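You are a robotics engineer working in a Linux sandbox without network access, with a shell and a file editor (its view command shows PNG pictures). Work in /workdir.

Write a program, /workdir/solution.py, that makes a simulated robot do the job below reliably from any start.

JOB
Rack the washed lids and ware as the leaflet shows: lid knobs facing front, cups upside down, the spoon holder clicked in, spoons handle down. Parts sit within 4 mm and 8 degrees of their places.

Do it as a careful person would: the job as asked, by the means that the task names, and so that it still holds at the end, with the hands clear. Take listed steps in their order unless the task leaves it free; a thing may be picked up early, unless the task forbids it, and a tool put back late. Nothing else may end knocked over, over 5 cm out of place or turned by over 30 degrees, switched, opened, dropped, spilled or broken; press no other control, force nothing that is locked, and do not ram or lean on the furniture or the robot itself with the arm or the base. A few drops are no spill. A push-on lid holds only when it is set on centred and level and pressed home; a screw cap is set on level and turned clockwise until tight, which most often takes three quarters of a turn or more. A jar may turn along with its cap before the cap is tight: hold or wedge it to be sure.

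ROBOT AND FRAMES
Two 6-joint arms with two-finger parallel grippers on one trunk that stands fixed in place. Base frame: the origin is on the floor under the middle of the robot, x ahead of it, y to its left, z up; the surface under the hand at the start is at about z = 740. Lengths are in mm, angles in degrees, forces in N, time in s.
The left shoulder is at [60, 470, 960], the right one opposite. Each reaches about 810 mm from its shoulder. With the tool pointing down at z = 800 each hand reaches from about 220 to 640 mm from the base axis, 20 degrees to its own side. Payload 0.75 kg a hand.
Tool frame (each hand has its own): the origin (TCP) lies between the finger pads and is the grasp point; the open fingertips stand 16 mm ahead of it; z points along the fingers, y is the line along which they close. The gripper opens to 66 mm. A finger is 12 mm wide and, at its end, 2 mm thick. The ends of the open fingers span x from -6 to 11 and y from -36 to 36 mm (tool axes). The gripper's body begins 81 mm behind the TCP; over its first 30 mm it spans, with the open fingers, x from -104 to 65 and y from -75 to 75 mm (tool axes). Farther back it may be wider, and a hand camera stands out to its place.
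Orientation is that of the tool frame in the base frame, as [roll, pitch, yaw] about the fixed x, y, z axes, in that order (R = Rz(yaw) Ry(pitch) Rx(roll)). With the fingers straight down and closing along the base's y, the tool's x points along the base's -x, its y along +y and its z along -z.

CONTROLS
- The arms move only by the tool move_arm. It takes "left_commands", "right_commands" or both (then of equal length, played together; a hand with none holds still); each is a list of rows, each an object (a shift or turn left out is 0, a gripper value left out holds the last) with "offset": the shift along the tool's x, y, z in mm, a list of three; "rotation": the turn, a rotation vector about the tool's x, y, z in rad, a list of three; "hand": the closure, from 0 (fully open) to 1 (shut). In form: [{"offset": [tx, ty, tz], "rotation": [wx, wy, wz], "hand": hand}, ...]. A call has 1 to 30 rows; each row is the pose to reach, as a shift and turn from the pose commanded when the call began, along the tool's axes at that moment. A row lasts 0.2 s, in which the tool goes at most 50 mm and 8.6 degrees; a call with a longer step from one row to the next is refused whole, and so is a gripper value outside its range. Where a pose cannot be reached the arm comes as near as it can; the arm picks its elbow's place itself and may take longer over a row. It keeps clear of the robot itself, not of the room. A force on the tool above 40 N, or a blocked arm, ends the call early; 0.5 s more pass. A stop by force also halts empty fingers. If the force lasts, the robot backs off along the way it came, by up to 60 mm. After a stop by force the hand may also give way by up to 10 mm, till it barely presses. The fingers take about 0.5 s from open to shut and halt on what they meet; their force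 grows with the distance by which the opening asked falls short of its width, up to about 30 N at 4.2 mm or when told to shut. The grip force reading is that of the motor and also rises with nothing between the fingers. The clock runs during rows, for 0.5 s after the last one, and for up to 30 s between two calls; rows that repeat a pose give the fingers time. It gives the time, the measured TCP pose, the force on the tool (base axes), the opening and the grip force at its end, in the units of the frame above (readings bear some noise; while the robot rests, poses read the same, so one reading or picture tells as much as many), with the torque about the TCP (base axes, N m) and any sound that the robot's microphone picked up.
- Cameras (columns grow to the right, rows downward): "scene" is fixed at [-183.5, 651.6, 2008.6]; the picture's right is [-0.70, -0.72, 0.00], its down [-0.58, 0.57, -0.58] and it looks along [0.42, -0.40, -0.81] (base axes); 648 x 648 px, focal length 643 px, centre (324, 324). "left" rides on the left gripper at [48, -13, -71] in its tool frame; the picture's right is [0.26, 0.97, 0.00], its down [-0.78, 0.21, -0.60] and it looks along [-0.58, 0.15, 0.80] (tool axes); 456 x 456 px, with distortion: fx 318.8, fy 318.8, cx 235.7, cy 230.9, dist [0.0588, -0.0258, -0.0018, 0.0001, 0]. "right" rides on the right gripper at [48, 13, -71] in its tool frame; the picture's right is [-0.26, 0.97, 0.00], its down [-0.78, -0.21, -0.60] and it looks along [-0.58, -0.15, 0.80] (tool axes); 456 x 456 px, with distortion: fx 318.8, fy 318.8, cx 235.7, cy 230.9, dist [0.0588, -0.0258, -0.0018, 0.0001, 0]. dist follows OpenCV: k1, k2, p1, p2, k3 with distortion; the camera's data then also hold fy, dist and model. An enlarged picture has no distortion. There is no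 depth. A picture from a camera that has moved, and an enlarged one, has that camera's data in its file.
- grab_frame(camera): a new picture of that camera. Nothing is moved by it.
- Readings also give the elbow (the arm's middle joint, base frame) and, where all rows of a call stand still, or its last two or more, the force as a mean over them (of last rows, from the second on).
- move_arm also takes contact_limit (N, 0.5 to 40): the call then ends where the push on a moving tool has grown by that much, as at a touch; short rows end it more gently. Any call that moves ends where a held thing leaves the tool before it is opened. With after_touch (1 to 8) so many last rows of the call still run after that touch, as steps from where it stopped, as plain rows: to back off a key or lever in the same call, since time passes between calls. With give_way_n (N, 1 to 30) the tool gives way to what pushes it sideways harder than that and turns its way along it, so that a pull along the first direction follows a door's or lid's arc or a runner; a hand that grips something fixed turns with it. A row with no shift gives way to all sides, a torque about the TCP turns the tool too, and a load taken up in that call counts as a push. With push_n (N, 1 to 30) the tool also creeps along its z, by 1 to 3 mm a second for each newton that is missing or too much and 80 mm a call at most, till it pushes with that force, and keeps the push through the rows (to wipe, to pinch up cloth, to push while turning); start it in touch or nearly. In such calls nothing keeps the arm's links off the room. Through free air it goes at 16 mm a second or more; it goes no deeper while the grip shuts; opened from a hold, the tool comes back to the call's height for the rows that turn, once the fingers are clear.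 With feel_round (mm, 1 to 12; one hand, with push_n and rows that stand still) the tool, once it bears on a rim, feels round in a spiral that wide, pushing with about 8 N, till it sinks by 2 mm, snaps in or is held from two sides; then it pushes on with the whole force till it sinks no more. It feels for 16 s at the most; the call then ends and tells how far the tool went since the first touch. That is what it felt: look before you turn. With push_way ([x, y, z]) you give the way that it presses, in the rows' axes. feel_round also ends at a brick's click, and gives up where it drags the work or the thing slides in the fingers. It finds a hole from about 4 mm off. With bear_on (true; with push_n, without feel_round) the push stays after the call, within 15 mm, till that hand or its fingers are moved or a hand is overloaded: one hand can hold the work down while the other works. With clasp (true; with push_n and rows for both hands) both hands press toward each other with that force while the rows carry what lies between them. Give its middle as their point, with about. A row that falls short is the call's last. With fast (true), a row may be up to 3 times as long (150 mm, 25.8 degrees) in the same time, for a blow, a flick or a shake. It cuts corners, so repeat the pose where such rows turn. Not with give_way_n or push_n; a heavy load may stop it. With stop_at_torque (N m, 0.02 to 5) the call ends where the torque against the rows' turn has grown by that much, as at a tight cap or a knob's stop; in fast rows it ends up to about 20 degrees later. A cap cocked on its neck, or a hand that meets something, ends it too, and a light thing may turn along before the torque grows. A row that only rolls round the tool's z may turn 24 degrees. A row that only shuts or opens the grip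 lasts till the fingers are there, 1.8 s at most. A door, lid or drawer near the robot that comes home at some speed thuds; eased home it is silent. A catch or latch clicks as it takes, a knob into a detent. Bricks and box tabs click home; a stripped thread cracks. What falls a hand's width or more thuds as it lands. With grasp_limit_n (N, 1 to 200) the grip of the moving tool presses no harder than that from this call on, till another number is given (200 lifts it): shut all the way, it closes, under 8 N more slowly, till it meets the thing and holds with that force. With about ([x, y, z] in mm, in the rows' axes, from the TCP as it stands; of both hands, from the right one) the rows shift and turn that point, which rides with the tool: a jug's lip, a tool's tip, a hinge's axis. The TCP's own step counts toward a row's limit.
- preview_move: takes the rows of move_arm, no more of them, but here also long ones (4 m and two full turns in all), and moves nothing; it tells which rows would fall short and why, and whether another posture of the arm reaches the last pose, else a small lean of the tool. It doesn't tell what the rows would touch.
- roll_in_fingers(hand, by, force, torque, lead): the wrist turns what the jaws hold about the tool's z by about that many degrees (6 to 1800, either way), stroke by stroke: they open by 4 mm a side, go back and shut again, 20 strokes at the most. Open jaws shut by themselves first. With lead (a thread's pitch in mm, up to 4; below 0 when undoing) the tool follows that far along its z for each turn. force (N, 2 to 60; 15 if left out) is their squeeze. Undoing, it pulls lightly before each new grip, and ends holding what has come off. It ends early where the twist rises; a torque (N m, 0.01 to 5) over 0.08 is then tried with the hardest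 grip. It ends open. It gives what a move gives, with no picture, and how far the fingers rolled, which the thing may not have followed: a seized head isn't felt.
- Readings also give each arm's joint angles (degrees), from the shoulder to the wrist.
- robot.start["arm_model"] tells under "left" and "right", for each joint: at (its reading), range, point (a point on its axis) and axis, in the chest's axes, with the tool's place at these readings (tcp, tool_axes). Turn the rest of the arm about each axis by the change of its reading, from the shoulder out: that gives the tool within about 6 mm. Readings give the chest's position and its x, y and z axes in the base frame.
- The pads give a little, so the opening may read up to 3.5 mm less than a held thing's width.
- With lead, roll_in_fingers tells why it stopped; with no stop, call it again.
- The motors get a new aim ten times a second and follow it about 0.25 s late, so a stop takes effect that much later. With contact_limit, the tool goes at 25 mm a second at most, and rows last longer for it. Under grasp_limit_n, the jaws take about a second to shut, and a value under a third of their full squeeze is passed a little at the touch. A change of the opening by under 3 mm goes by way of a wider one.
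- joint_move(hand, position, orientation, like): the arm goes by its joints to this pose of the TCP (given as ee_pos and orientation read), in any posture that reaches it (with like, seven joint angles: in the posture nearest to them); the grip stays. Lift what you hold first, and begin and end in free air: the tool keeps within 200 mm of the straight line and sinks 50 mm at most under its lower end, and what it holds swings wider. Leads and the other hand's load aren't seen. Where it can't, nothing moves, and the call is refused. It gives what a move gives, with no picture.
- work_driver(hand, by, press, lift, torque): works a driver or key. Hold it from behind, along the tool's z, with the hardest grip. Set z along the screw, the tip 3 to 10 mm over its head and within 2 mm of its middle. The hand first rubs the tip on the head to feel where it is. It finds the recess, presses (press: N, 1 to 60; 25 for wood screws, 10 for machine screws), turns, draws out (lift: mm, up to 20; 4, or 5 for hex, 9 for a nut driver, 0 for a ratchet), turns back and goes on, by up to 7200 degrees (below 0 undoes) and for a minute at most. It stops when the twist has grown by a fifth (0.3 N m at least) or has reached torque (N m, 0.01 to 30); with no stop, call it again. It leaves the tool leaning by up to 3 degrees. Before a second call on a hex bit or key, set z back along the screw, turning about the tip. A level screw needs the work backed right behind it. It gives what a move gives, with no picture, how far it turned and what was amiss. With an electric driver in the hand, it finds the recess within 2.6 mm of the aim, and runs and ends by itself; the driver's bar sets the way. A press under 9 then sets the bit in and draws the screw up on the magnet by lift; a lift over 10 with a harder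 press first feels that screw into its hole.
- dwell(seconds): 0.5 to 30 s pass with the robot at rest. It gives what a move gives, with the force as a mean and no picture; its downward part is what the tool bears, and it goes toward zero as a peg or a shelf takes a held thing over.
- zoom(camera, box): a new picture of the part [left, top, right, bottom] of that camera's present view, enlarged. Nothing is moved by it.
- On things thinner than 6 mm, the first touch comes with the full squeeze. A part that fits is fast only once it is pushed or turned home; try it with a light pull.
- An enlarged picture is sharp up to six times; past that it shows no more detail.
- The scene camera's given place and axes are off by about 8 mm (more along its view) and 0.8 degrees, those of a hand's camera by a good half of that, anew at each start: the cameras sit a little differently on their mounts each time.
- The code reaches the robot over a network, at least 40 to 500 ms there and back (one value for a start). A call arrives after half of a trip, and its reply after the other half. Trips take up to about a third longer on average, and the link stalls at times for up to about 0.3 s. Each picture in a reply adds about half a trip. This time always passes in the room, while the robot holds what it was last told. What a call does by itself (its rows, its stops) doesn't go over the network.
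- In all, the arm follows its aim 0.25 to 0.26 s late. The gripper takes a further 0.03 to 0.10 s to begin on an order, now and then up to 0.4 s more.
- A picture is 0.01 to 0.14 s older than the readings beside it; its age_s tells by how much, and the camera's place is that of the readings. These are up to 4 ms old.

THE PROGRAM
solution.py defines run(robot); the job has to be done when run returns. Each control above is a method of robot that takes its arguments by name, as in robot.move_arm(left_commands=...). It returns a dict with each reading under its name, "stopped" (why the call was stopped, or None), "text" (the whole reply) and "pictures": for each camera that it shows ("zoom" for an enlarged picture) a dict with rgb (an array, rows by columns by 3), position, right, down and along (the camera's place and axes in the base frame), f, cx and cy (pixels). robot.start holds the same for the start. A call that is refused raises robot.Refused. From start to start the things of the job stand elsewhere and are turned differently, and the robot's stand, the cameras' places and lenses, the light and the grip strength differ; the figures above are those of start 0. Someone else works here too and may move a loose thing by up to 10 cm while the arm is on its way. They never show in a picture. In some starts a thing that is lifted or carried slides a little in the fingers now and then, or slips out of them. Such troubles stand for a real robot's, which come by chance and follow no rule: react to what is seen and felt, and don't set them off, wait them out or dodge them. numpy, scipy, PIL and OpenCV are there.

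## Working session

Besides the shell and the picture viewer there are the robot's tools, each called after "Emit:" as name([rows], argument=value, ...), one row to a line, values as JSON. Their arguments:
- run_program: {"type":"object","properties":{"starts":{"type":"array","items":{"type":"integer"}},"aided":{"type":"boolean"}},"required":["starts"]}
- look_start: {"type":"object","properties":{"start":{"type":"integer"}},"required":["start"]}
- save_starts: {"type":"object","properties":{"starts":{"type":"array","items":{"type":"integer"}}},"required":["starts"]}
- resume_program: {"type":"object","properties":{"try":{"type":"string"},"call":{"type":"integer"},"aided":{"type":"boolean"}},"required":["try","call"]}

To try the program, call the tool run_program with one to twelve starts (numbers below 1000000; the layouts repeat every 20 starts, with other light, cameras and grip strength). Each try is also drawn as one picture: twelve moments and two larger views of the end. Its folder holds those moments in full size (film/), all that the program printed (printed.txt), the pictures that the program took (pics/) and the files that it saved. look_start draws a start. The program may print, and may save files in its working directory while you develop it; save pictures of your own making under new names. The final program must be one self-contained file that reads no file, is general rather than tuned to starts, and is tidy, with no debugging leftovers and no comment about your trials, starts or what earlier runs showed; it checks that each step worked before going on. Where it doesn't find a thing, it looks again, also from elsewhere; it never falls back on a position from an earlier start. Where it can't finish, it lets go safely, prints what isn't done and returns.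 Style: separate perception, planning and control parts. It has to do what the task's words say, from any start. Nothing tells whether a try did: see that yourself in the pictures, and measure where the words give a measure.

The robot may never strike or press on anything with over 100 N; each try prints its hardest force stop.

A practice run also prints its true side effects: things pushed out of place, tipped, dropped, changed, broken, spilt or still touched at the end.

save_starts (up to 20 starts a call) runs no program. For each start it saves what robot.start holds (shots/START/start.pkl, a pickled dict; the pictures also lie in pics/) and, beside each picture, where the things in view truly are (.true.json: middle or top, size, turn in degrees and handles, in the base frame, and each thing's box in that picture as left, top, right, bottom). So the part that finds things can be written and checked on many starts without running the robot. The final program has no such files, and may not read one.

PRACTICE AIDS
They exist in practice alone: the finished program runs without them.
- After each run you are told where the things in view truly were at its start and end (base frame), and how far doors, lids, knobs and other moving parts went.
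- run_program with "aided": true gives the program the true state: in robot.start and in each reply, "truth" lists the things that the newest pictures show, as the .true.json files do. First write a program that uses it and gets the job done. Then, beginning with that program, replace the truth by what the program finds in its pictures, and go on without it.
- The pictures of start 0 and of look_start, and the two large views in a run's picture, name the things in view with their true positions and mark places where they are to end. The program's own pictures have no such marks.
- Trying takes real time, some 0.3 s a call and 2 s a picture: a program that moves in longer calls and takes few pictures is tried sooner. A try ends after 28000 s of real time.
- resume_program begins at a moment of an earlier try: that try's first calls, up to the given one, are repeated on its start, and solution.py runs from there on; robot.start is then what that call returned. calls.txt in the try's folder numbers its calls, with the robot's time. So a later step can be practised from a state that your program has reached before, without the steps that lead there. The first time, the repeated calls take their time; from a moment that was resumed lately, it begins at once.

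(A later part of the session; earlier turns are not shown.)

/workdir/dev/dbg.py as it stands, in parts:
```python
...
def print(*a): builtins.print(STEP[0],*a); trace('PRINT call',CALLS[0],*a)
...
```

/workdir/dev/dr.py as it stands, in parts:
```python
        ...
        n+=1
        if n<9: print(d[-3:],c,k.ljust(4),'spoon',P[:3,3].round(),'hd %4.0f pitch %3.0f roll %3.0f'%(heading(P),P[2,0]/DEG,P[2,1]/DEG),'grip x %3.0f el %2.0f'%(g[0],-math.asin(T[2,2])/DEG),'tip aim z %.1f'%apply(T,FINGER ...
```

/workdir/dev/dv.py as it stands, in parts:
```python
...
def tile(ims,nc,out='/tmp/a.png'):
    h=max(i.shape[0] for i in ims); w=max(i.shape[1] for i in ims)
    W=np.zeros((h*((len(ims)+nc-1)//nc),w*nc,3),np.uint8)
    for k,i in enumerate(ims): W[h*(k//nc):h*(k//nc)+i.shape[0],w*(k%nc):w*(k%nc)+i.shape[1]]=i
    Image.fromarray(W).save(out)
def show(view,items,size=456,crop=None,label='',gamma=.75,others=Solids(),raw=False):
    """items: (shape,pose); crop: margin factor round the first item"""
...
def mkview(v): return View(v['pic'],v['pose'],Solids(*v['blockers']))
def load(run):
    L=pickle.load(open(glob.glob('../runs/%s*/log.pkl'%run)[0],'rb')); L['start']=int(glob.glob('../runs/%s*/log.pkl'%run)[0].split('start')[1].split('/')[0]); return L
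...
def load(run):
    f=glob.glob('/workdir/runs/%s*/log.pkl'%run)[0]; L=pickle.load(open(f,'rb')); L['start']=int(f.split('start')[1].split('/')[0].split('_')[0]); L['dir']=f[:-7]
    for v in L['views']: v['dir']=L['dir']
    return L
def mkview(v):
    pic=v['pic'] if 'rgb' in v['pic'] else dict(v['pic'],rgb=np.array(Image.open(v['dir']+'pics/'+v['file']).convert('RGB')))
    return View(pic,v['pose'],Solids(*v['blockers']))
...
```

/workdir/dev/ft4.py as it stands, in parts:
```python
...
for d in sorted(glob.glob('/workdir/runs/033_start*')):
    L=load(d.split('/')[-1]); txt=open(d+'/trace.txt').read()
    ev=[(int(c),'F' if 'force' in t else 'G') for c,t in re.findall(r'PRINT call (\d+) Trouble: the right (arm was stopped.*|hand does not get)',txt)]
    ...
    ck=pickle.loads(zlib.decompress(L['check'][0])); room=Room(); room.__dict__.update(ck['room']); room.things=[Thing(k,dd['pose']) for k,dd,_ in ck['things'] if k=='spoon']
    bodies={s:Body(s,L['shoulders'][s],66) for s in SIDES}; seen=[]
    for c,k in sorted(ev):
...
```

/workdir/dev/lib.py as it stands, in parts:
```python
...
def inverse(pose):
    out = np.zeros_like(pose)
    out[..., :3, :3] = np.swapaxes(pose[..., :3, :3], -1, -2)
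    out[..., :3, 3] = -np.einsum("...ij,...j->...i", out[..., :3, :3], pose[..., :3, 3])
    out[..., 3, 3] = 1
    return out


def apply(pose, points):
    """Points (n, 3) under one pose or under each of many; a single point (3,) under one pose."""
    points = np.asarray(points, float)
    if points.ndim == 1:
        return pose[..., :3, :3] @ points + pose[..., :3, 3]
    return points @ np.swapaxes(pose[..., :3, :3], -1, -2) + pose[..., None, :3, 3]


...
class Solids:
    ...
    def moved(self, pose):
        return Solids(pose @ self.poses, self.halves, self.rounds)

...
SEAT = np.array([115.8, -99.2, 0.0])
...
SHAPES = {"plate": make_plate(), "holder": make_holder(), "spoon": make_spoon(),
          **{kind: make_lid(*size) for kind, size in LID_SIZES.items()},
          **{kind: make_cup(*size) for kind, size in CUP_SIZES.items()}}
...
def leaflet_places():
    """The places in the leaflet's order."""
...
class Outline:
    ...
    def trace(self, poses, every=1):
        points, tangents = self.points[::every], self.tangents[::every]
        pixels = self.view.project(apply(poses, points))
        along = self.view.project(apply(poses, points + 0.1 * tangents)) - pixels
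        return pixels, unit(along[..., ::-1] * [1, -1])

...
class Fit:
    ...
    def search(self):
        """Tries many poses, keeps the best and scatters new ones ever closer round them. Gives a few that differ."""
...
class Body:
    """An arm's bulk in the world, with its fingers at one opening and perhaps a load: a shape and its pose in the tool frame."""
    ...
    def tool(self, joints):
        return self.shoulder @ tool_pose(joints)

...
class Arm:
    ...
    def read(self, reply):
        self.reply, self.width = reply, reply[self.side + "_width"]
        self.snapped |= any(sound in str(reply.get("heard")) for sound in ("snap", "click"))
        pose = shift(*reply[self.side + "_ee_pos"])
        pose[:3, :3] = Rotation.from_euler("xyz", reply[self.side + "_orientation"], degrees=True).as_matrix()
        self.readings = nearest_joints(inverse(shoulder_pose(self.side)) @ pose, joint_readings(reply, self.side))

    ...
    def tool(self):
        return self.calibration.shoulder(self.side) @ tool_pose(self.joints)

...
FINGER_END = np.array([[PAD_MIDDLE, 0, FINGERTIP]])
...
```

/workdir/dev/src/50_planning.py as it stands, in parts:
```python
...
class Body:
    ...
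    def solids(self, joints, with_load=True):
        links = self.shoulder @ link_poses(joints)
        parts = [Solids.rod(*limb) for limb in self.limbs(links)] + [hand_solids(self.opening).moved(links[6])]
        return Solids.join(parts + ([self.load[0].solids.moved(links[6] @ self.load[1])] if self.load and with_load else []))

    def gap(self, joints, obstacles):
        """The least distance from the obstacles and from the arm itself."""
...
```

View /workdir/runs/034_start308/film.png

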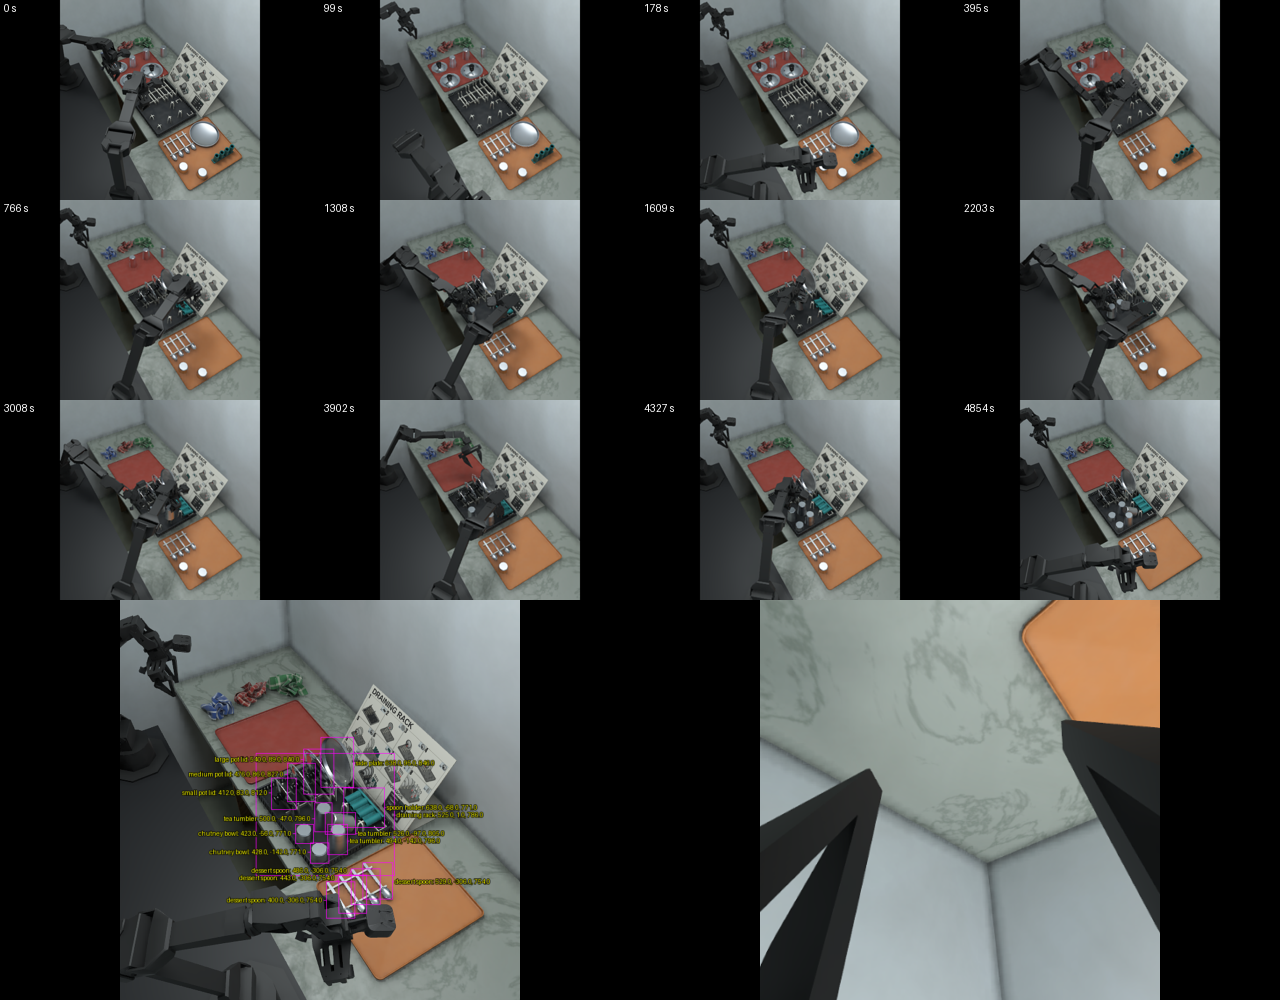

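```bash
cd /workdir/dev; for r in ../runs/034_start* ../runs/033_start2[23]*; do awk '/> click_in/{p=1;n=0} p&&/shut c|down c|!!/{print; if(/down c/){p=0}}' $r/trace.txt | sed 's/right: width.*az/az/' | cut -c1-230 | tr '\n' ' ' | sed "s/^/${r: -3} /; s/  */ /g" | cut -c1-330; echo; done; cat > ci.py <<'E'
from dv import *
pl=leaflet_places()[4]
for d in sorted(glob.glob('/workdir/runs/034_start*')):
    L=load(d.split('/')[-1]); import re
    txt=open(d+'/trace.txt').read()
    for c in re.findall(r'> click_in c(\d+)',txt):
        c=int(c); e=int(re.search(r'down c(\d+)',txt[txt.index('> click_in c%d'%c):]).group(1))
        S=[s for s in L['servo'] if c<s['call']<=e and s['side']=='right']
        if not S: continue
        B=Body('right',L['shoulders']['right'],0); T=inverse(L['rack'])@B.tool(S[-1]['goal'])
        print(d[-3:],'dir',T[:3,2].round(2),'yaxis',T[:3,1].round(2))
        if d[-3:]=='308':
            M={m[0]:m[3] for m in L['moves']}
            for s in S: print('  ',s['call'],s['n'],(apply(inverse(L['rack'])@B.tool(s['j1']),FINGER_END[0])-SEAT).round(1),np.round(M[s['call']]['right_ft_force']),M[s['call']].get('heard'))
E
python3 ci.py
```

```text
300 shut c302 az 66 el 61 [ 30. 45. 64. 22. 49. -48.] !! call 314 move_arm heard: snap down c314 8:(0.0 -1.4 0.1|4) 4:(0.1 -0.7 -1.3|3) -0:(1.9 0.7 0.4|7) -4:(2.1 0.5 4.5|8) -8:(2.2 0.2 7.6|9) -12:(3.5 0.1 11.6|12) -16:(2.7 1.3 14.0|11) -20:(2.9 2.6 17.2|13) 

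301 shut c347 az 61 el 59 [ 22. 44. 65. 26. 49. -55.] !! call 357 move_arm heard: snap down c357 8:(-0.4 0.3 3.2|3) 4:(0.7 -0.8 -0.0|2) -0:(0.8 1.6 0.7|8) -4:(-1.1 1.9 4.0|8) -8:(-0.2 2.1 7.9|7) -12:(0.2 3.1 9.6|10) 

302 shut c322 az 65 el 57 [ 24. 49. 57. 27. 51. 125.] !! call 331 move_arm heard: snap down c331 8:(-0.4 -0.1 -1.0|4) 4:(0.6 0.7 2.1|6) 0:(2.9 0.3 6.2|9) -4:(0.2 2.4 7.4|7) -8:(-0.5 3.0 10.2|9) 

303 shut c353 az 65 el 67 [ 19. 56. 40. 17. 68. -52.] !! call 362 move_arm heard: snap down c362 8:(1.7 0.8 2.7|4) 4:(-0.1 -0.0 1.0|6) 0:(0.7 -0.3 4.7|6) -4:(3.1 -3.0 5.9|9) -8:(5.4 -2.6 10.0|9) -12:(2.7 -0.6 10.6|13) 

304 shut c503 az 62 el 77 [ 28. 58. 33. 7. 78. 140.] !! call 516 move_arm heard: snap down c516 8:(-1.0 -0.4 -2.8|4) 4:(-0.7 -0.1 0.5|2) -0:(1.6 0.6 3.3|5) -4:(2.4 1.9 5.3|7) -8:(0.4 3.4 6.6|6) 

305 shut c329 az 67 el 60 [ 22. 49. 55. 25. 56. -55.] !! call 339 move_arm heard: snap down c339 8:(-1.8 0.0 0.0|4) 4:(-1.1 0.7 -1.0|5) 0:(0.1 1.1 2.3|7) -4:(1.9 1.1 6.0|10) -8:(3.3 -0.1 8.2|9) -12:(3.6 -0.1 12.0|11) -16:(3.3 0.1 15.5|12) -20:(3.0 2.0 17.5|14) 

306 shut c524 az 87 el 63 [ 30. 50. 55. 26. 63. 113.] !! call 538 move_arm heard: snap down c538 8:(0.9 0.3 2.8|5) 4:(0.8 0.6 1.7|4) 0:(0.2 -0.0 0.3|4) -4:(1.4 -0.2 2.4|8) -8:(3.3 -1.3 4.8|10) -12:(3.4 -1.1 8.6|10) -16:(2.7 -0.6 12.2|11) -20:(2.9 1.0 14.4|14) 

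307 shut c432 az 66 el 51 [ 21. 51. 58. 37. 49. 115.] !! call 448 move_arm heard: snap down c448 8:(0.1 1.1 -0.0|4) 4:(1.5 0.7 4.1|-3) -0:(0.7 1.5 6.8|8) -4:(1.4 2.1 10.4|10) -8:(1.3 2.9 12.2|10) -12:(1.0 2.8 14.8|10) -16:(2.1 1.6 16.8|11) 

308 shut c311 az 68 el 49 [ 18. 50. 60. 43. 49. 107.] down c328 8:(-0.6 -1.3 0.4|4) 4:(1.1 -0.7 -0.5|3) -0:(1.9 -0.4 -2.1|3) -4:(0.4 -0.4 1.6|3) -8:(0.1 -0.1 -0.8|3) -12:(-2.1 2.3 -2.5|2) -16:(-3.0 -0.1 -5.9|2) -20:(1.5 1.9 -1.7|3) -24:(1.0 -0.5 3.9|-3) -28:(1.6 -0.7 1.3|8) -32:(3. 

309 shut c349 az 63 el 59 [ 26. 52. 52. 23. 53. 131.] !! call 367 move_arm heard: snap down c367 8:(0.3 -0.2 -0.1|4) 4:(0.4 0.6 1.5|6) -0:(1.2 0.6 5.6|8) -4:(2.6 0.8 9.9|10) -8:(3.6 0.9 13.8|10) -12:(3.1 0.7 14.9|10) 

220 shut c431 az 90 el 60 [ 27. 55. 44. 29. 68. 106.] !! call 444 move_arm heard: snap down c444 8:(0.6 -0.0 2.4|6) 4:(1.0 0.2 1.6|5) 0:(0.6 -0.0 2.0|5) -4:(1.4 0.1 4.9|7) -8:(1.6 0.1 8.3|9) -12:(3.6 0.2 11.8|12) -16:(2.8 1.6 14.1|12) -20:(2.8 2.8 16.9|12) 

222 shut c451 az 66 el 61 [ 25. 52. 49. 23. 57. 130.] !! call 462 move_arm heard: snap down c462 8:(0.3 0.4 0.7|4) 4:(0.6 -0.3 1.6|5) -0:(2.1 -0.2 3.9|5) -4:(3.7 -0.2 7.8|8) -8:(1.8 2.0 9.5|6) -12:(1.6 2.4 12.8|9) 

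224 shut c536 az 86 el 45 [19. 53. 57. 49. 60. 86.] !! call 550 move_arm heard: snap down c550 8:(0.4 -0.0 0.5|5) 4:(-0.3 0.5 -0.2|5) 0:(0.8 1.6 2.3|3) -4:(0.1 4.1 2.3|8) -8:(0.0 3.9 6.1|7) -12:(0.9 3.2 9.1|10) 

227 shut c461 az 67 el 49 [ 20. 49. 63. 42. 46. 110.] !! call 475 move_arm heard: snap down c475 8:(-1.4 1.0 0.3|5) 4:(0.9 1.2 2.6|4) 0:(0.9 1.1 4.6|6) -4:(1.9 1.3 8.4|8) -8:(1.1 1.6 12.0|9) -12:(1.2 1.8 16.0|11) -16:(0.7 3.3 16.7|12) -20:(2.0 3.1 20.6|12) 

229 shut c490 az 67 el 60 [ 26. 52. 51. 24. 55. 131.] !! call 503 move_arm heard: snap / stops so far: 1, the hardest at 40 N down c503 8:(-0.2 1.1 -0.8|5) 4:(-0.0 0.4 1.1|5) -0:(0.5 0.1 3.3|6) -4:(1.9 0.3 7.6|7) -8:(2.4 0.3 11.3|10) -12:(3.2 -0.5 14.0|11) -16:(3.5 0.2 17.4|13) -20:(4.4 1.8 20.2|12) 

231 shut c350 az 68 el 61 [ 17. 48. 58. 27. 58. 120.] !! call 360 move_arm heard: snap down c360 8:(-1.0 -0.4 -2.3|2) 4:(-0.6 -0.2 0.4|4) -0:(1.8 1.0 3.3|6) -4:(1.0 2.9 2.4|6) -8:(0.4 2.7 6.4|5) -12:(2.2 2.5 10.2|8) 

235 shut c305 az 90 el 75 [ 9. 56. 35. 15. 86. -83.] !! call 319 move_arm heard: snap down c319 8:(-0.5 -0.4 0.2|4) 4:(0.8 0.6 -2.6|-0) 0:(-0.5 1.1 -1.1|-3) -4:(0.9 1.2 2.5|8) -8:(1.8 1.9 5.8|7) -12:(1.3 2.3 8.6|10) -16:(2.3 0.7 11.1|14) 

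237 shut c381 az 66 el 61 [ 29. 45. 63. 23. 50. -48.] !! call 397 move_arm heard: snap down c397 8:(-1.4 -1.9 -4.2|2) 4:(0.9 1.7 1.6|2) -0:(1.5 -0.6 0.3|5) -4:(0.5 -0.7 4.3|3) -8:(2.1 -0.5 8.3|10) -12:(3.2 -0.9 12.0|12) -16:(4.3 -0.7 15.3|13) -20:(4.1 1.5 17.1|12) 

300 dir [ 0.41  0.23 -0.88] yaxis [-0.5   0.87 -0.  ]
301 dir [ 0.41  0.23 -0.88] yaxis [-0.5   0.87 -0.  ]
302 dir [ 0.56  0.32 -0.77] yaxis [-0.5   0.87 -0.  ]
303 dir [ 0.47 -0.   -0.88] yaxis [-0. -1.  0.]
304 dir [ 0.41  0.23 -0.88] yaxis [-0.5   0.87 -0.  ]
305 dir [ 0.41  0.23 -0.88] yaxis [-0.5   0.87 -0.  ]
306 dir [ 0.22  0.13 -0.97] yaxis [-0.5   0.87 -0.  ]
307 dir [ 0.56  0.32 -0.77] yaxis [-0.5   0.87 -0.  ]
308 dir [ 0.41  0.23 -0.88] yaxis [-0.5   0.87 -0.  ]
   313 33 [  1.5 -17.  111.9] [4. 3. 3.] None
   314 3 [  0.8 -16.9  90.3] [2. 1. 5.] None
   315 1 [ -1.4 -19.8  87.4] [28. 17. -4.] None
   316 1 [  0.2 -20.1  89.1] [-22. -14.   0.] None
   317 1 [  0.1 -18.4  89.4] [2. 1. 2.] None
   318 1 [ -0.7 -19.3  84.4] [2. 1. 4.] None
   319 1 [  1.1 -18.8  79.5] [-14. -10.   3.] None
   320 1 [  1.8 -18.5  73.9] [-0. -1.  3.] None
   321 1 [  0.3 -18.4  73.6] [-6. -3.  3.] None
   322 1 [  0.1 -18.1  67.2] [3. 1. 3.] None
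   323 1 [ -2.  -15.6  61.5] [-8. -5.  2.] None
   324 1 [ -3.1 -17.9  54.1] [-19. -12.   2.] None
   325 1 [  1.5 -16.2  54.3] [4. 4. 3.] None
   326 1 [  0.9 -18.6  55.9] [-11.  -6.  -3.] None
   327 1 [  1.6 -18.8  49.3] [-18. -13.   8.] None
   328 1 [  3.4 -19.   48.1] [8. 3. 9.] None
309 dir [ 0.56  0.32 -0.77] yaxis [-0.5   0.87 -0.  ]
```

```bash
cd /workdir/dev; for s in 302 301 306 307; do echo == $s; awk '/STEP 5/{p=1} /STEP 6/{if(p)exit} p' ../runs/034_start$s/trace.txt | grep -v "settle\|find_pushed\|seek spoon" | cut -c1-170 | head -$([ $s = 302 ] && echo 42 || echo 22); done
```

```text
== 302
STEP 5 spoon call 338 t 712 cpu 74
  fit#74 c342 fit_unmoved spoon [108, 107] sup 0.97 {0: 94, 1: 100} seen 2.0 tw [ 0.8  0.   0.5 -0.  -0.  -0.3]
  fit#75 c345 fit_unmoved spoon [109, 108, 107] sup 0.96 {0: 91, 1: 94, 2: 100} seen 2.5 tw [-0.  -0.2  0.1 -0.  -0.  -0. ]
  shut c349 right: width 24.9 force 31.1 az 78 el 70 [ 12.  25. 122.  40.  30.  67.]
  fit#76 c351 check_grip spoon [110] sup 1.00 {0: 100} seen 0.4 tw [ 0.3 -0.3 -0.7 -0.3 -0.6  0.5]
 > carry right to tube 1 [643.5 -12.   91.2] c352
  fit#78 c358 check_grip spoon [112, 113, 114] sup 0.91 {0: 94, 1: 94, 2: 86} seen 1.9 tw [ 0.5 -0.2  1.1 -1.4  0.2 -0.3]
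  down c368 62:(0.6 0.9 0.5|4) 54:(0.3 0.3 -0.2|4) 46:(-0.8 0.6 -1.1|4) 38:(0.3 0.2 -0.4|4) 31:(-0.4 0.2 -1.3|4) 23:(-0.3 0.2 -0.3|4) 15:(-0.5 0.3 -0.8|5) 7:(-2.5 -0.2 -5
  fit#79 c370 check_grip spoon [115, 116] sup 0.83 {0: 97, 1: 69} seen 0.8 tw [-1.2 -0.3  1.2  0.   0.  -0. ]
  down c373 4:(-0.3 0.2 -1.1|4) 0:(0.9 0.5 1.4|4)
 > let_go right c382
  fit#80 c388 measure spoon [117, 118, 119] sup 0.83 {0: 91, 1: 80, 2: 80} seen 1.7 tw [-1.3 -1.3  2.  10.2 -4.1 -3.7]
  fit#81 c391 measure spoon [117, 118, 119, 120] sup 0.91 {0: 89, 1: 89, 2: 83, 3: 100} seen 2.4 tw [ 0.2  0.3  0.5  4.5  0.5 -0.2]
 > touch_up c391
  fit#83 c396 sight spoon [122, 117, 118, 119, 120] sup 0.93 {0: 97, 1: 93, 2: 90, 3: 81, 4: 100} seen 2.9 tw [-0.1  0.1  0.1  1.4  0.  -0.1]
  shut c400 right: width 24.8 force 30.9 az 29 el 17 [  41.   53.   65. -135.   17.  147.]
  fit#84 c404 check_grip spoon [123, 124] sup 0.89 {0: 100, 1: 80} seen 0.9 tw [-0.7 -0.2  0.9  0.6 -1.  -0. ]
  down c409 4:(1.2 2.2 3.0|4) 0:(0.3 -0.9 -0.0|4)
 > let_go right c417
  fit#85 c423 measure spoon [125, 126, 127] sup 0.94 {0: 93, 1: 92, 2: 94} seen 1.8 tw [-0.9  2.2 -1.6  1.6  8.6  1.2]
  fit#86 c426 measure spoon [125, 126, 127, 128] sup 0.93 {0: 93, 1: 94, 2: 94, 3: 90} seen 2.4 tw [-0.1  0.  -0.1 -0.2 -0.1  0.1]
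 > touch_up c426
  fit#88 c431 sight spoon [130, 125, 126, 127, 128] sup 0.92 {0: 90, 1: 91, 2: 89, 3: 94, 4: 92} seen 3.0 tw [-0.3 -0.2  0.2 -0.7 -0.4  0.3]
  shut c435 right: width 3.4 force 31.0 az 16 el 31 [  44.   64.   36.  -48.   34. -120.]
  in fill touch_up pick
PRINT call 436 Trouble: the fingers closed to 3 mm, which is not the spoon.
 > withdraw left c438
 > withdraw right c438
 > touch_up c442
  fit#90 c446 sight spoon [132, 125, 126, 127, 128] sup 0.80 {0: 23, 1: 95, 2: 94, 3: 94, 4: 94} seen 3.0 tw [ 0.  -0.2 -0.5  0.3 -0.2 -0. ]
  fit#91 c450 sight spoon [134, 133] sup 0.68 {0: 72, 1: 63} seen 1.2 tw [-0.7  1.1  1.7 -2.2 -1.3  1. ]
  fit#92 c455 sight spoon [135, 136, 137] sup 0.39 {0: 43, 1: 38, 2: 35} seen 1.9 tw [-0.2 -4.1 -0.1  1.7 -5.8 14.6]
  fit#93 c455 find_things spoon [135, 136, 137] sup 0.82 {1: 96, 2: 76} seen 1.1 tw [ 0.5 -3.3 -4.  -0.  -0.1  0.1]
  in fill touch_up pick approach
PRINT call 455 Trouble: the right hand finds no grip on the spoon.
 > withdraw left c457
 > withdraw right c457
  fit#94 c462 fit_unmoved spoon [139, 138] sup 0.60 {0: 57, 1: 61} seen 2.0 tw [ 0.6 -0.1 -1.   0.  -0.  -0.3]
  fit#95 c468 fit_unmoved spoon [140, 141, 142] sup 0.54 {0: 45, 1: 58, 2: 59} seen 2.8 tw [-0.5  0.  -1.6  0.   0.   0.4]
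  fit#96 c468 find_things spoon [140, 141, 142] sup 0.67 {0: 42, 1: 72, 2: 92} seen 2.2 tw [ 0.7 -0.5 -0.8  0.1  0.   0.4]
  fit#97 c468 find_things spoon [140, 141, 142] sup 0.67 {0: 41, 1: 92, 2: 87} seen 2.2 tw [-0.2  0.5 -0.9 -0.1 -0.  -0. ]
  fit#98 c468 find_things spoon [140, 141, 142] sup 0.68 {0: 51, 1: 86, 2: 77} seen 2.3 tw [-0.5 -1.4 -1.9  0.  -0.1  0.4]
== 301
STEP 5 spoon call 364 t 666 cpu 78
  fit#82 c368 fit_unmoved spoon [110, 109] sup 0.92 {0: 86, 1: 97} seen 2.0 tw [ 0.   0.2  1.  -0.1  0.1 -0.3]
  fit#83 c371 fit_unmoved spoon [111, 110, 109] sup 0.92 {0: 91, 1: 86, 2: 98} seen 2.5 tw [ 0.4 -0.2  0.  -0.1  0.1 -0. ]
  shut c377 right: width 25.2 force 23.2 az 90 el 60 [  1.  28. 123.  51.  41.  48.]
  fit#84 c379 check_grip spoon [112] sup 0.97 {0: 97} seen 0.4 tw [ 1.6  0.1 -1.  -0.3 -0.2  0.2]
 > carry right to tube 1 [627.3 -47.1  91.2] c380
  fit#86 c385 check_grip spoon [114, 115] sup 0.93 {0: 97, 1: 91} seen 1.2 tw [ 0.1 -0.4  1.6 -1.2 -1.  -0.7]
  down c395 62:(0.3 -0.2 -0.2|4) 54:(-0.2 -1.1 -2.8|2) 46:(-0.5 -0.0 -1.7|3) 39:(0.3 0.3 -0.1|4) 31:(0.5 0.2 0.9|5) 23:(0.8 0.7 -1.6|4) 15:(0.2 0.8 -1.1|5) 7:(-3.1 -0.8 -
  fit#87 c397 check_grip spoon [116, 117] sup 0.90 {0: 92, 1: 87} seen 0.8 tw [-1.  -0.3  1.2 -0.   0.   0. ]
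  down c400 4:(1.2 1.0 1.4|4) 0:(-0.2 0.5 1.0|4)
 > let_go right c406
  fit#88 c412 measure spoon [118, 119, 120] sup 0.95 {0: 95, 1: 90, 2: 100} seen 1.4 tw [-1.5  2.4 -1.8 -5.8  8.   1.9]
  fit#89 c415 measure spoon [118, 119, 120, 121] sup 0.92 {0: 93, 1: 88, 2: 93, 3: 92} seen 2.0 tw [-0.1  0.1  0.2 -1.1  0.1  0.1]
 > touch_up c415
  fit#91 c420 sight spoon [123, 118, 119, 120, 121] sup 0.91 {0: 76, 1: 95, 2: 90, 3: 100, 4: 94} seen 2.7 tw [ 0.2 -0.1 -0.1  0.1  0.1  0.2]
  shut c425 right: width 24.9 force 22.6 az 3 el 41 [  44.   61.   35.  -40.   50. -119.]
  fit#92 c430 check_grip spoon [124, 125, 126] sup 0.79 {0: 73, 2: 93} seen 0.7 tw [ 1.5 -0.1  0.1  0.2 -0.6  0.3]
  down c434 4:(-0.5 1.0 1.7|3) 0:(1.3 0.8 0.5|5)
  fit#93 c443 check_grip spoon [127, 128] sup 0.50 {1: 50} seen 0.3 tw [-1.   0.2 -0.2  1.3  1.4  2.3]
  down c445 4:(0.3 2.6 -1.9|4) 0:(-0.2 0.9 -0.7|-6)
  fit#94 c452 check_grip spoon [129, 130] sup 0.40 {1: 40} seen 0.4 tw [ 0.7 -0.2  4.7 -0.7  0.7  0.3]
  down c454 4:(0.3 -0.0 0.5|2) 0:(-0.5 2.5 1.3|5)
== 306
STEP 5 spoon call 545 t 851 cpu 96
  fit#105 c549 fit_unmoved spoon [142, 141] sup 0.91 {0: 83, 1: 97} seen 2.0 tw [ 0.1  0.3  0.8 -0.   0.1 -0.4]
  fit#106 c552 fit_unmoved spoon [143, 142, 141] sup 0.91 {0: 96, 1: 83, 2: 95} seen 2.6 tw [ 0.2 -0.2  0.1 -0.   0.   0. ]
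  shut c556 right: width 25.4 force 20.8 az 90 el 52 [  6.  27. 135.  73.  40.  30.]
  fit#107 c559 check_grip spoon [144, 145] sup 1.00 {0: 100, 1: 100} seen 1.4 tw [ 0.4 -0.  -0.9 -0.3  0.2 -0.5]
 > carry right to tube 1 [560.1  -4.5  91.2] c560
  fit#109 c566 check_grip spoon [147, 148, 149] sup 0.88 {0: 91, 1: 89, 2: 85} seen 1.7 tw [ 0.1 -0.   1.7 -0.1 -0.6 -0.5]
  down c576 62:(1.2 -1.5 -4.3|4) 54:(1.1 -0.5 1.8|-2) 46:(-0.1 0.5 -0.5|-1) 39:(-0.3 1.5 0.1|5) 31:(0.1 -0.7 -0.1|4) 23:(0.0 -0.7 -1.8|4) 15:(-0.2 0.3 0.5|4) 7:(-0.3 -0.4
  fit#110 c578 check_grip spoon [150, 151] sup 0.94 {0: 91, 1: 96} seen 0.9 tw [-0.5 -0.1  0.8 -0.  -0.  -0. ]
  down c588 4:(0.8 0.7 3.4|-4) 0:(0.4 0.2 0.4|5)
 > let_go right c595
  fit#111 c601 measure spoon [152, 153, 154] sup 0.94 {0: 92, 1: 94, 2: 93} seen 1.7 tw [-0.5  0.7 -0.3 -4.2  4.  -1.8]
  fit#112 c604 measure spoon [152, 153, 154, 155] sup 0.93 {0: 89, 1: 92, 2: 91, 3: 98} seen 2.3 tw [ 0.  -0.1 -0.5 -0.8 -1.   0.3]
  RESULT 5 tube 1 OK [ 0.2  1.6 -0.2  7.1 -5. ] yaw -5
== 307
STEP 5 spoon call 455 t 813 cpu 84
  fit#89 c459 fit_unmoved spoon [132, 131] sup 0.93 {0: 87, 1: 97} seen 2.0 tw [-1.   0.6  0.4 -0.1 -0.  -0.3]
  fit#90 c462 fit_unmoved spoon [133, 132, 131] sup 0.93 {0: 97, 1: 86, 2: 97} seen 2.5 tw [ 0.1  0.2  0.2 -0.1 -0.   0. ]
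  shut c466 right: width 25.0 force 32.9 az 79 el 70 [  8.  24. 126.  41.  30.  62.]
  fit#91 c468 check_grip spoon [134] sup 1.00 {0: 100} seen 0.4 tw [ 0.1  0.  -0.9  0.1 -0.9 -0.7]
 > carry right to tube 1 [644.9 -16.6  91.2] c469
  fit#93 c474 check_grip spoon [136, 137] sup 0.87 {0: 94, 1: 82} seen 1.2 tw [ 0.3 -0.3  1.2 -0.6 -0.2 -0.2]
  down c484 62:(-1.3 -0.3 -5.5|2) 54:(1.6 1.2 1.4|-6) 46:(-0.7 0.6 0.5|4) 39:(-0.5 0.7 0.9|4) 31:(-0.3 -1.1 -0.6|5) 23:(-1.1 -1.4 -3.3|4) 15:(-0.5 -0.8 -0.9|4) 7:(1.1 -0.
  fit#94 c486 check_grip spoon [138, 139] sup 0.90 {0: 97, 1: 82} seen 0.9 tw [-0.3 -0.1  0.4 -0.  -0.  -0. ]
  down c491 4:(1.1 0.6 1.4|4) 0:(0.3 0.6 1.2|3)
 > let_go right c499
  fit#95 c505 measure spoon [140, 141, 142] sup 0.93 {0: 93, 1: 94, 2: 90} seen 1.6 tw [-0.5  0.5  1.1 -0.8  0.7  0. ]
  RESULT 5 tube 1 OK [0.9 1.5 0.4 4.7 5.2] yaw 5
```

```bash
cd /workdir/dev; cat > cj.py <<'E'
from dv import *
import re
pl=leaflet_places()[4]
for d in sorted(glob.glob('/workdir/runs/034_start*')):
    L=load(d.split('/')[-1]); txt=open(d+'/trace.txt').read()
    c=int(re.search(r'> click_in c(\d+)',txt).group(1)); F=[f for f in L['fits'] if f['kind']=='holder' and f['call']<=c][-1]; H=SHAPES['holder'].solids.moved(F['pose'])
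    out=[]
    for s in [s for s in L['servo'] if c<s['call']<=c+6 and s['n']>4]:
        B=Body(s['side'],L['shoulders'][s['side']],s['width']); g=[B.gap(j.astype(float),H) for j in s['path']]
        out.append('%s n%d min %.0f@%d'%(s['side'],s['n'],min(g),np.argmin(g)))
        if d[-3:]=='308' and s['side']=='right':
            print(np.round(g).astype(int)); print(s['j0'].round(),s['goal'].round()); print((apply(inverse(L['rack'])@B.tool(s['path'][::3].astype(float)),FINGER_END[0])-SEAT).round().astype(int).tolist())
            print([ (m[0],m[1],m[2],m[3].get('heard'),m[3].get('time')) for m in L['moves'] if c<m[0]<=c+5])
    print(d[-3:],out)
    if d[-3:]=='308':
        tile([show(mkview(L['views'][i]),[(SHAPES['holder'],F['pose'])],420,2.2,str(i),raw=True) for i in (99,100,101,102,103,104)],3)
E
python3 cj.py; grep -n "def plan_path" -A32 src/50_planning.py
```

```text
300 ['left n16 min 37@15', 'right n12 min 25@11']
301 ['left n19 min 37@18', 'right n12 min 25@0']
302 ['left n18 min 37@17', 'right n32 min 24@31']
303 ['left n18 min 37@17', 'right n25 min 22@0']
304 ['left n19 min 37@18', 'right n28 min 24@27']
305 ['left n19 min 37@18', 'right n12 min 24@11']
306 ['left n28 min 37@27', 'right n30 min 23@0']
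307 ['left n18 min 37@17', 'right n34 min 22@33']
[26 34 40 40 40 40 40 40 40 40 40 40 40 40 40 40 40 40 40 40 40 40 40 40 40 40 40 40 38 32 28 25 24]
[ 18.  50.  60.  43.  49. 107.] [32. 61. 31.  1. 60. -1.]
[[-11, -81, 104], [-12, -82, 130], [-11, -74, 136], [-11, -63, 147], [-11, -54, 158], [-11, -47, 169], [-11, -44, 176], [-9, -40, 165], [-6, -34, 147], [-3, -27, 130], [-1, -20, 115]]
[(310, 'move_arm', ['left_commands'], None, 631.8), (311, 'move_arm', ['right_commands'], None, 632.9), (312, 'move_arm', ['right_commands'], None, 639.6), (313, 'move_arm', ['right_commands'], None, 641.1), (314, 'move_arm', ['right_commands'], None, 642.4)]
308 ['left n19 min 37@18', 'right n33 min 24@32']
309 ['left n18 min 37@17', 'right n33 min 25@32']
214:def plan_path(body, start, goal, obstacles, margin):
215-    """Postures from start to goal whose straight joins keep clear of the obstacles and rather high up, or None."""
216-    ends = {k: body.gap(joints, obstacles) - 1.5 for k, joints in enumerate((start, goal))}
217-    if not (body.is_low(start) or body.is_low(goal)) and body.free(start, goal, obstacles, margin, ends):
218-        return [start, goal]
219-    random = np.random.default_rng(0)
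220-    nodes = [start, goal]
221-    for joints, height, back in itertools.product((start, goal, (start + goal) / 2), (30, 80, 150, 220), (0, 60)):
222-        nodes.append(body.solve(shift(z=height) @ body.tool(joints) @ shift(z=-back)))
223-    for spread in (0, 12, 25, 40):
224-        around = between_joints(start, goal, random.uniform(size=30 if spread else 0)) + [0, -spread / 2, 0, 0, 0, 0]
225-        nodes += list(np.clip(around + random.normal(size=around.shape) * spread, PLAN_LOW, PLAN_HIGH))
226-        nodes = nodes[:2] + [n for n in nodes[2:] if not np.isnan(n).any() and body.gap(n, obstacles) > margin]
227-        low = np.array([body.is_low(node) for node in nodes], float)
228-        lengths = travel_length(np.array(nodes)[:, None], np.array(nodes)) * (1 + low + low[:, None]) + 60
229-        checked = set()
230-        for _ in range(150):
231-            before = csgraph.dijkstra(lengths, indices=1, return_predecessors=True)[1]
232-            if before[0] < 0:
233-                break
234-            route = [0]
235-            while route[-1] != 1:
236-                route.append(before[route[-1]])
237-            for i, j in set(zip(route, route[1:])) - checked:
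238-                if not body.free(nodes[i], nodes[j], obstacles, margin, [ends.get(k, margin) for k in (i, j)]):
239-                    lengths[i, j] = lengths[j, i] = np.inf
240-                    break
241-                checked.add((i, j))
242-            else:
243-                return [nodes[i] for i in route]
244-    return None
245-
246-
```

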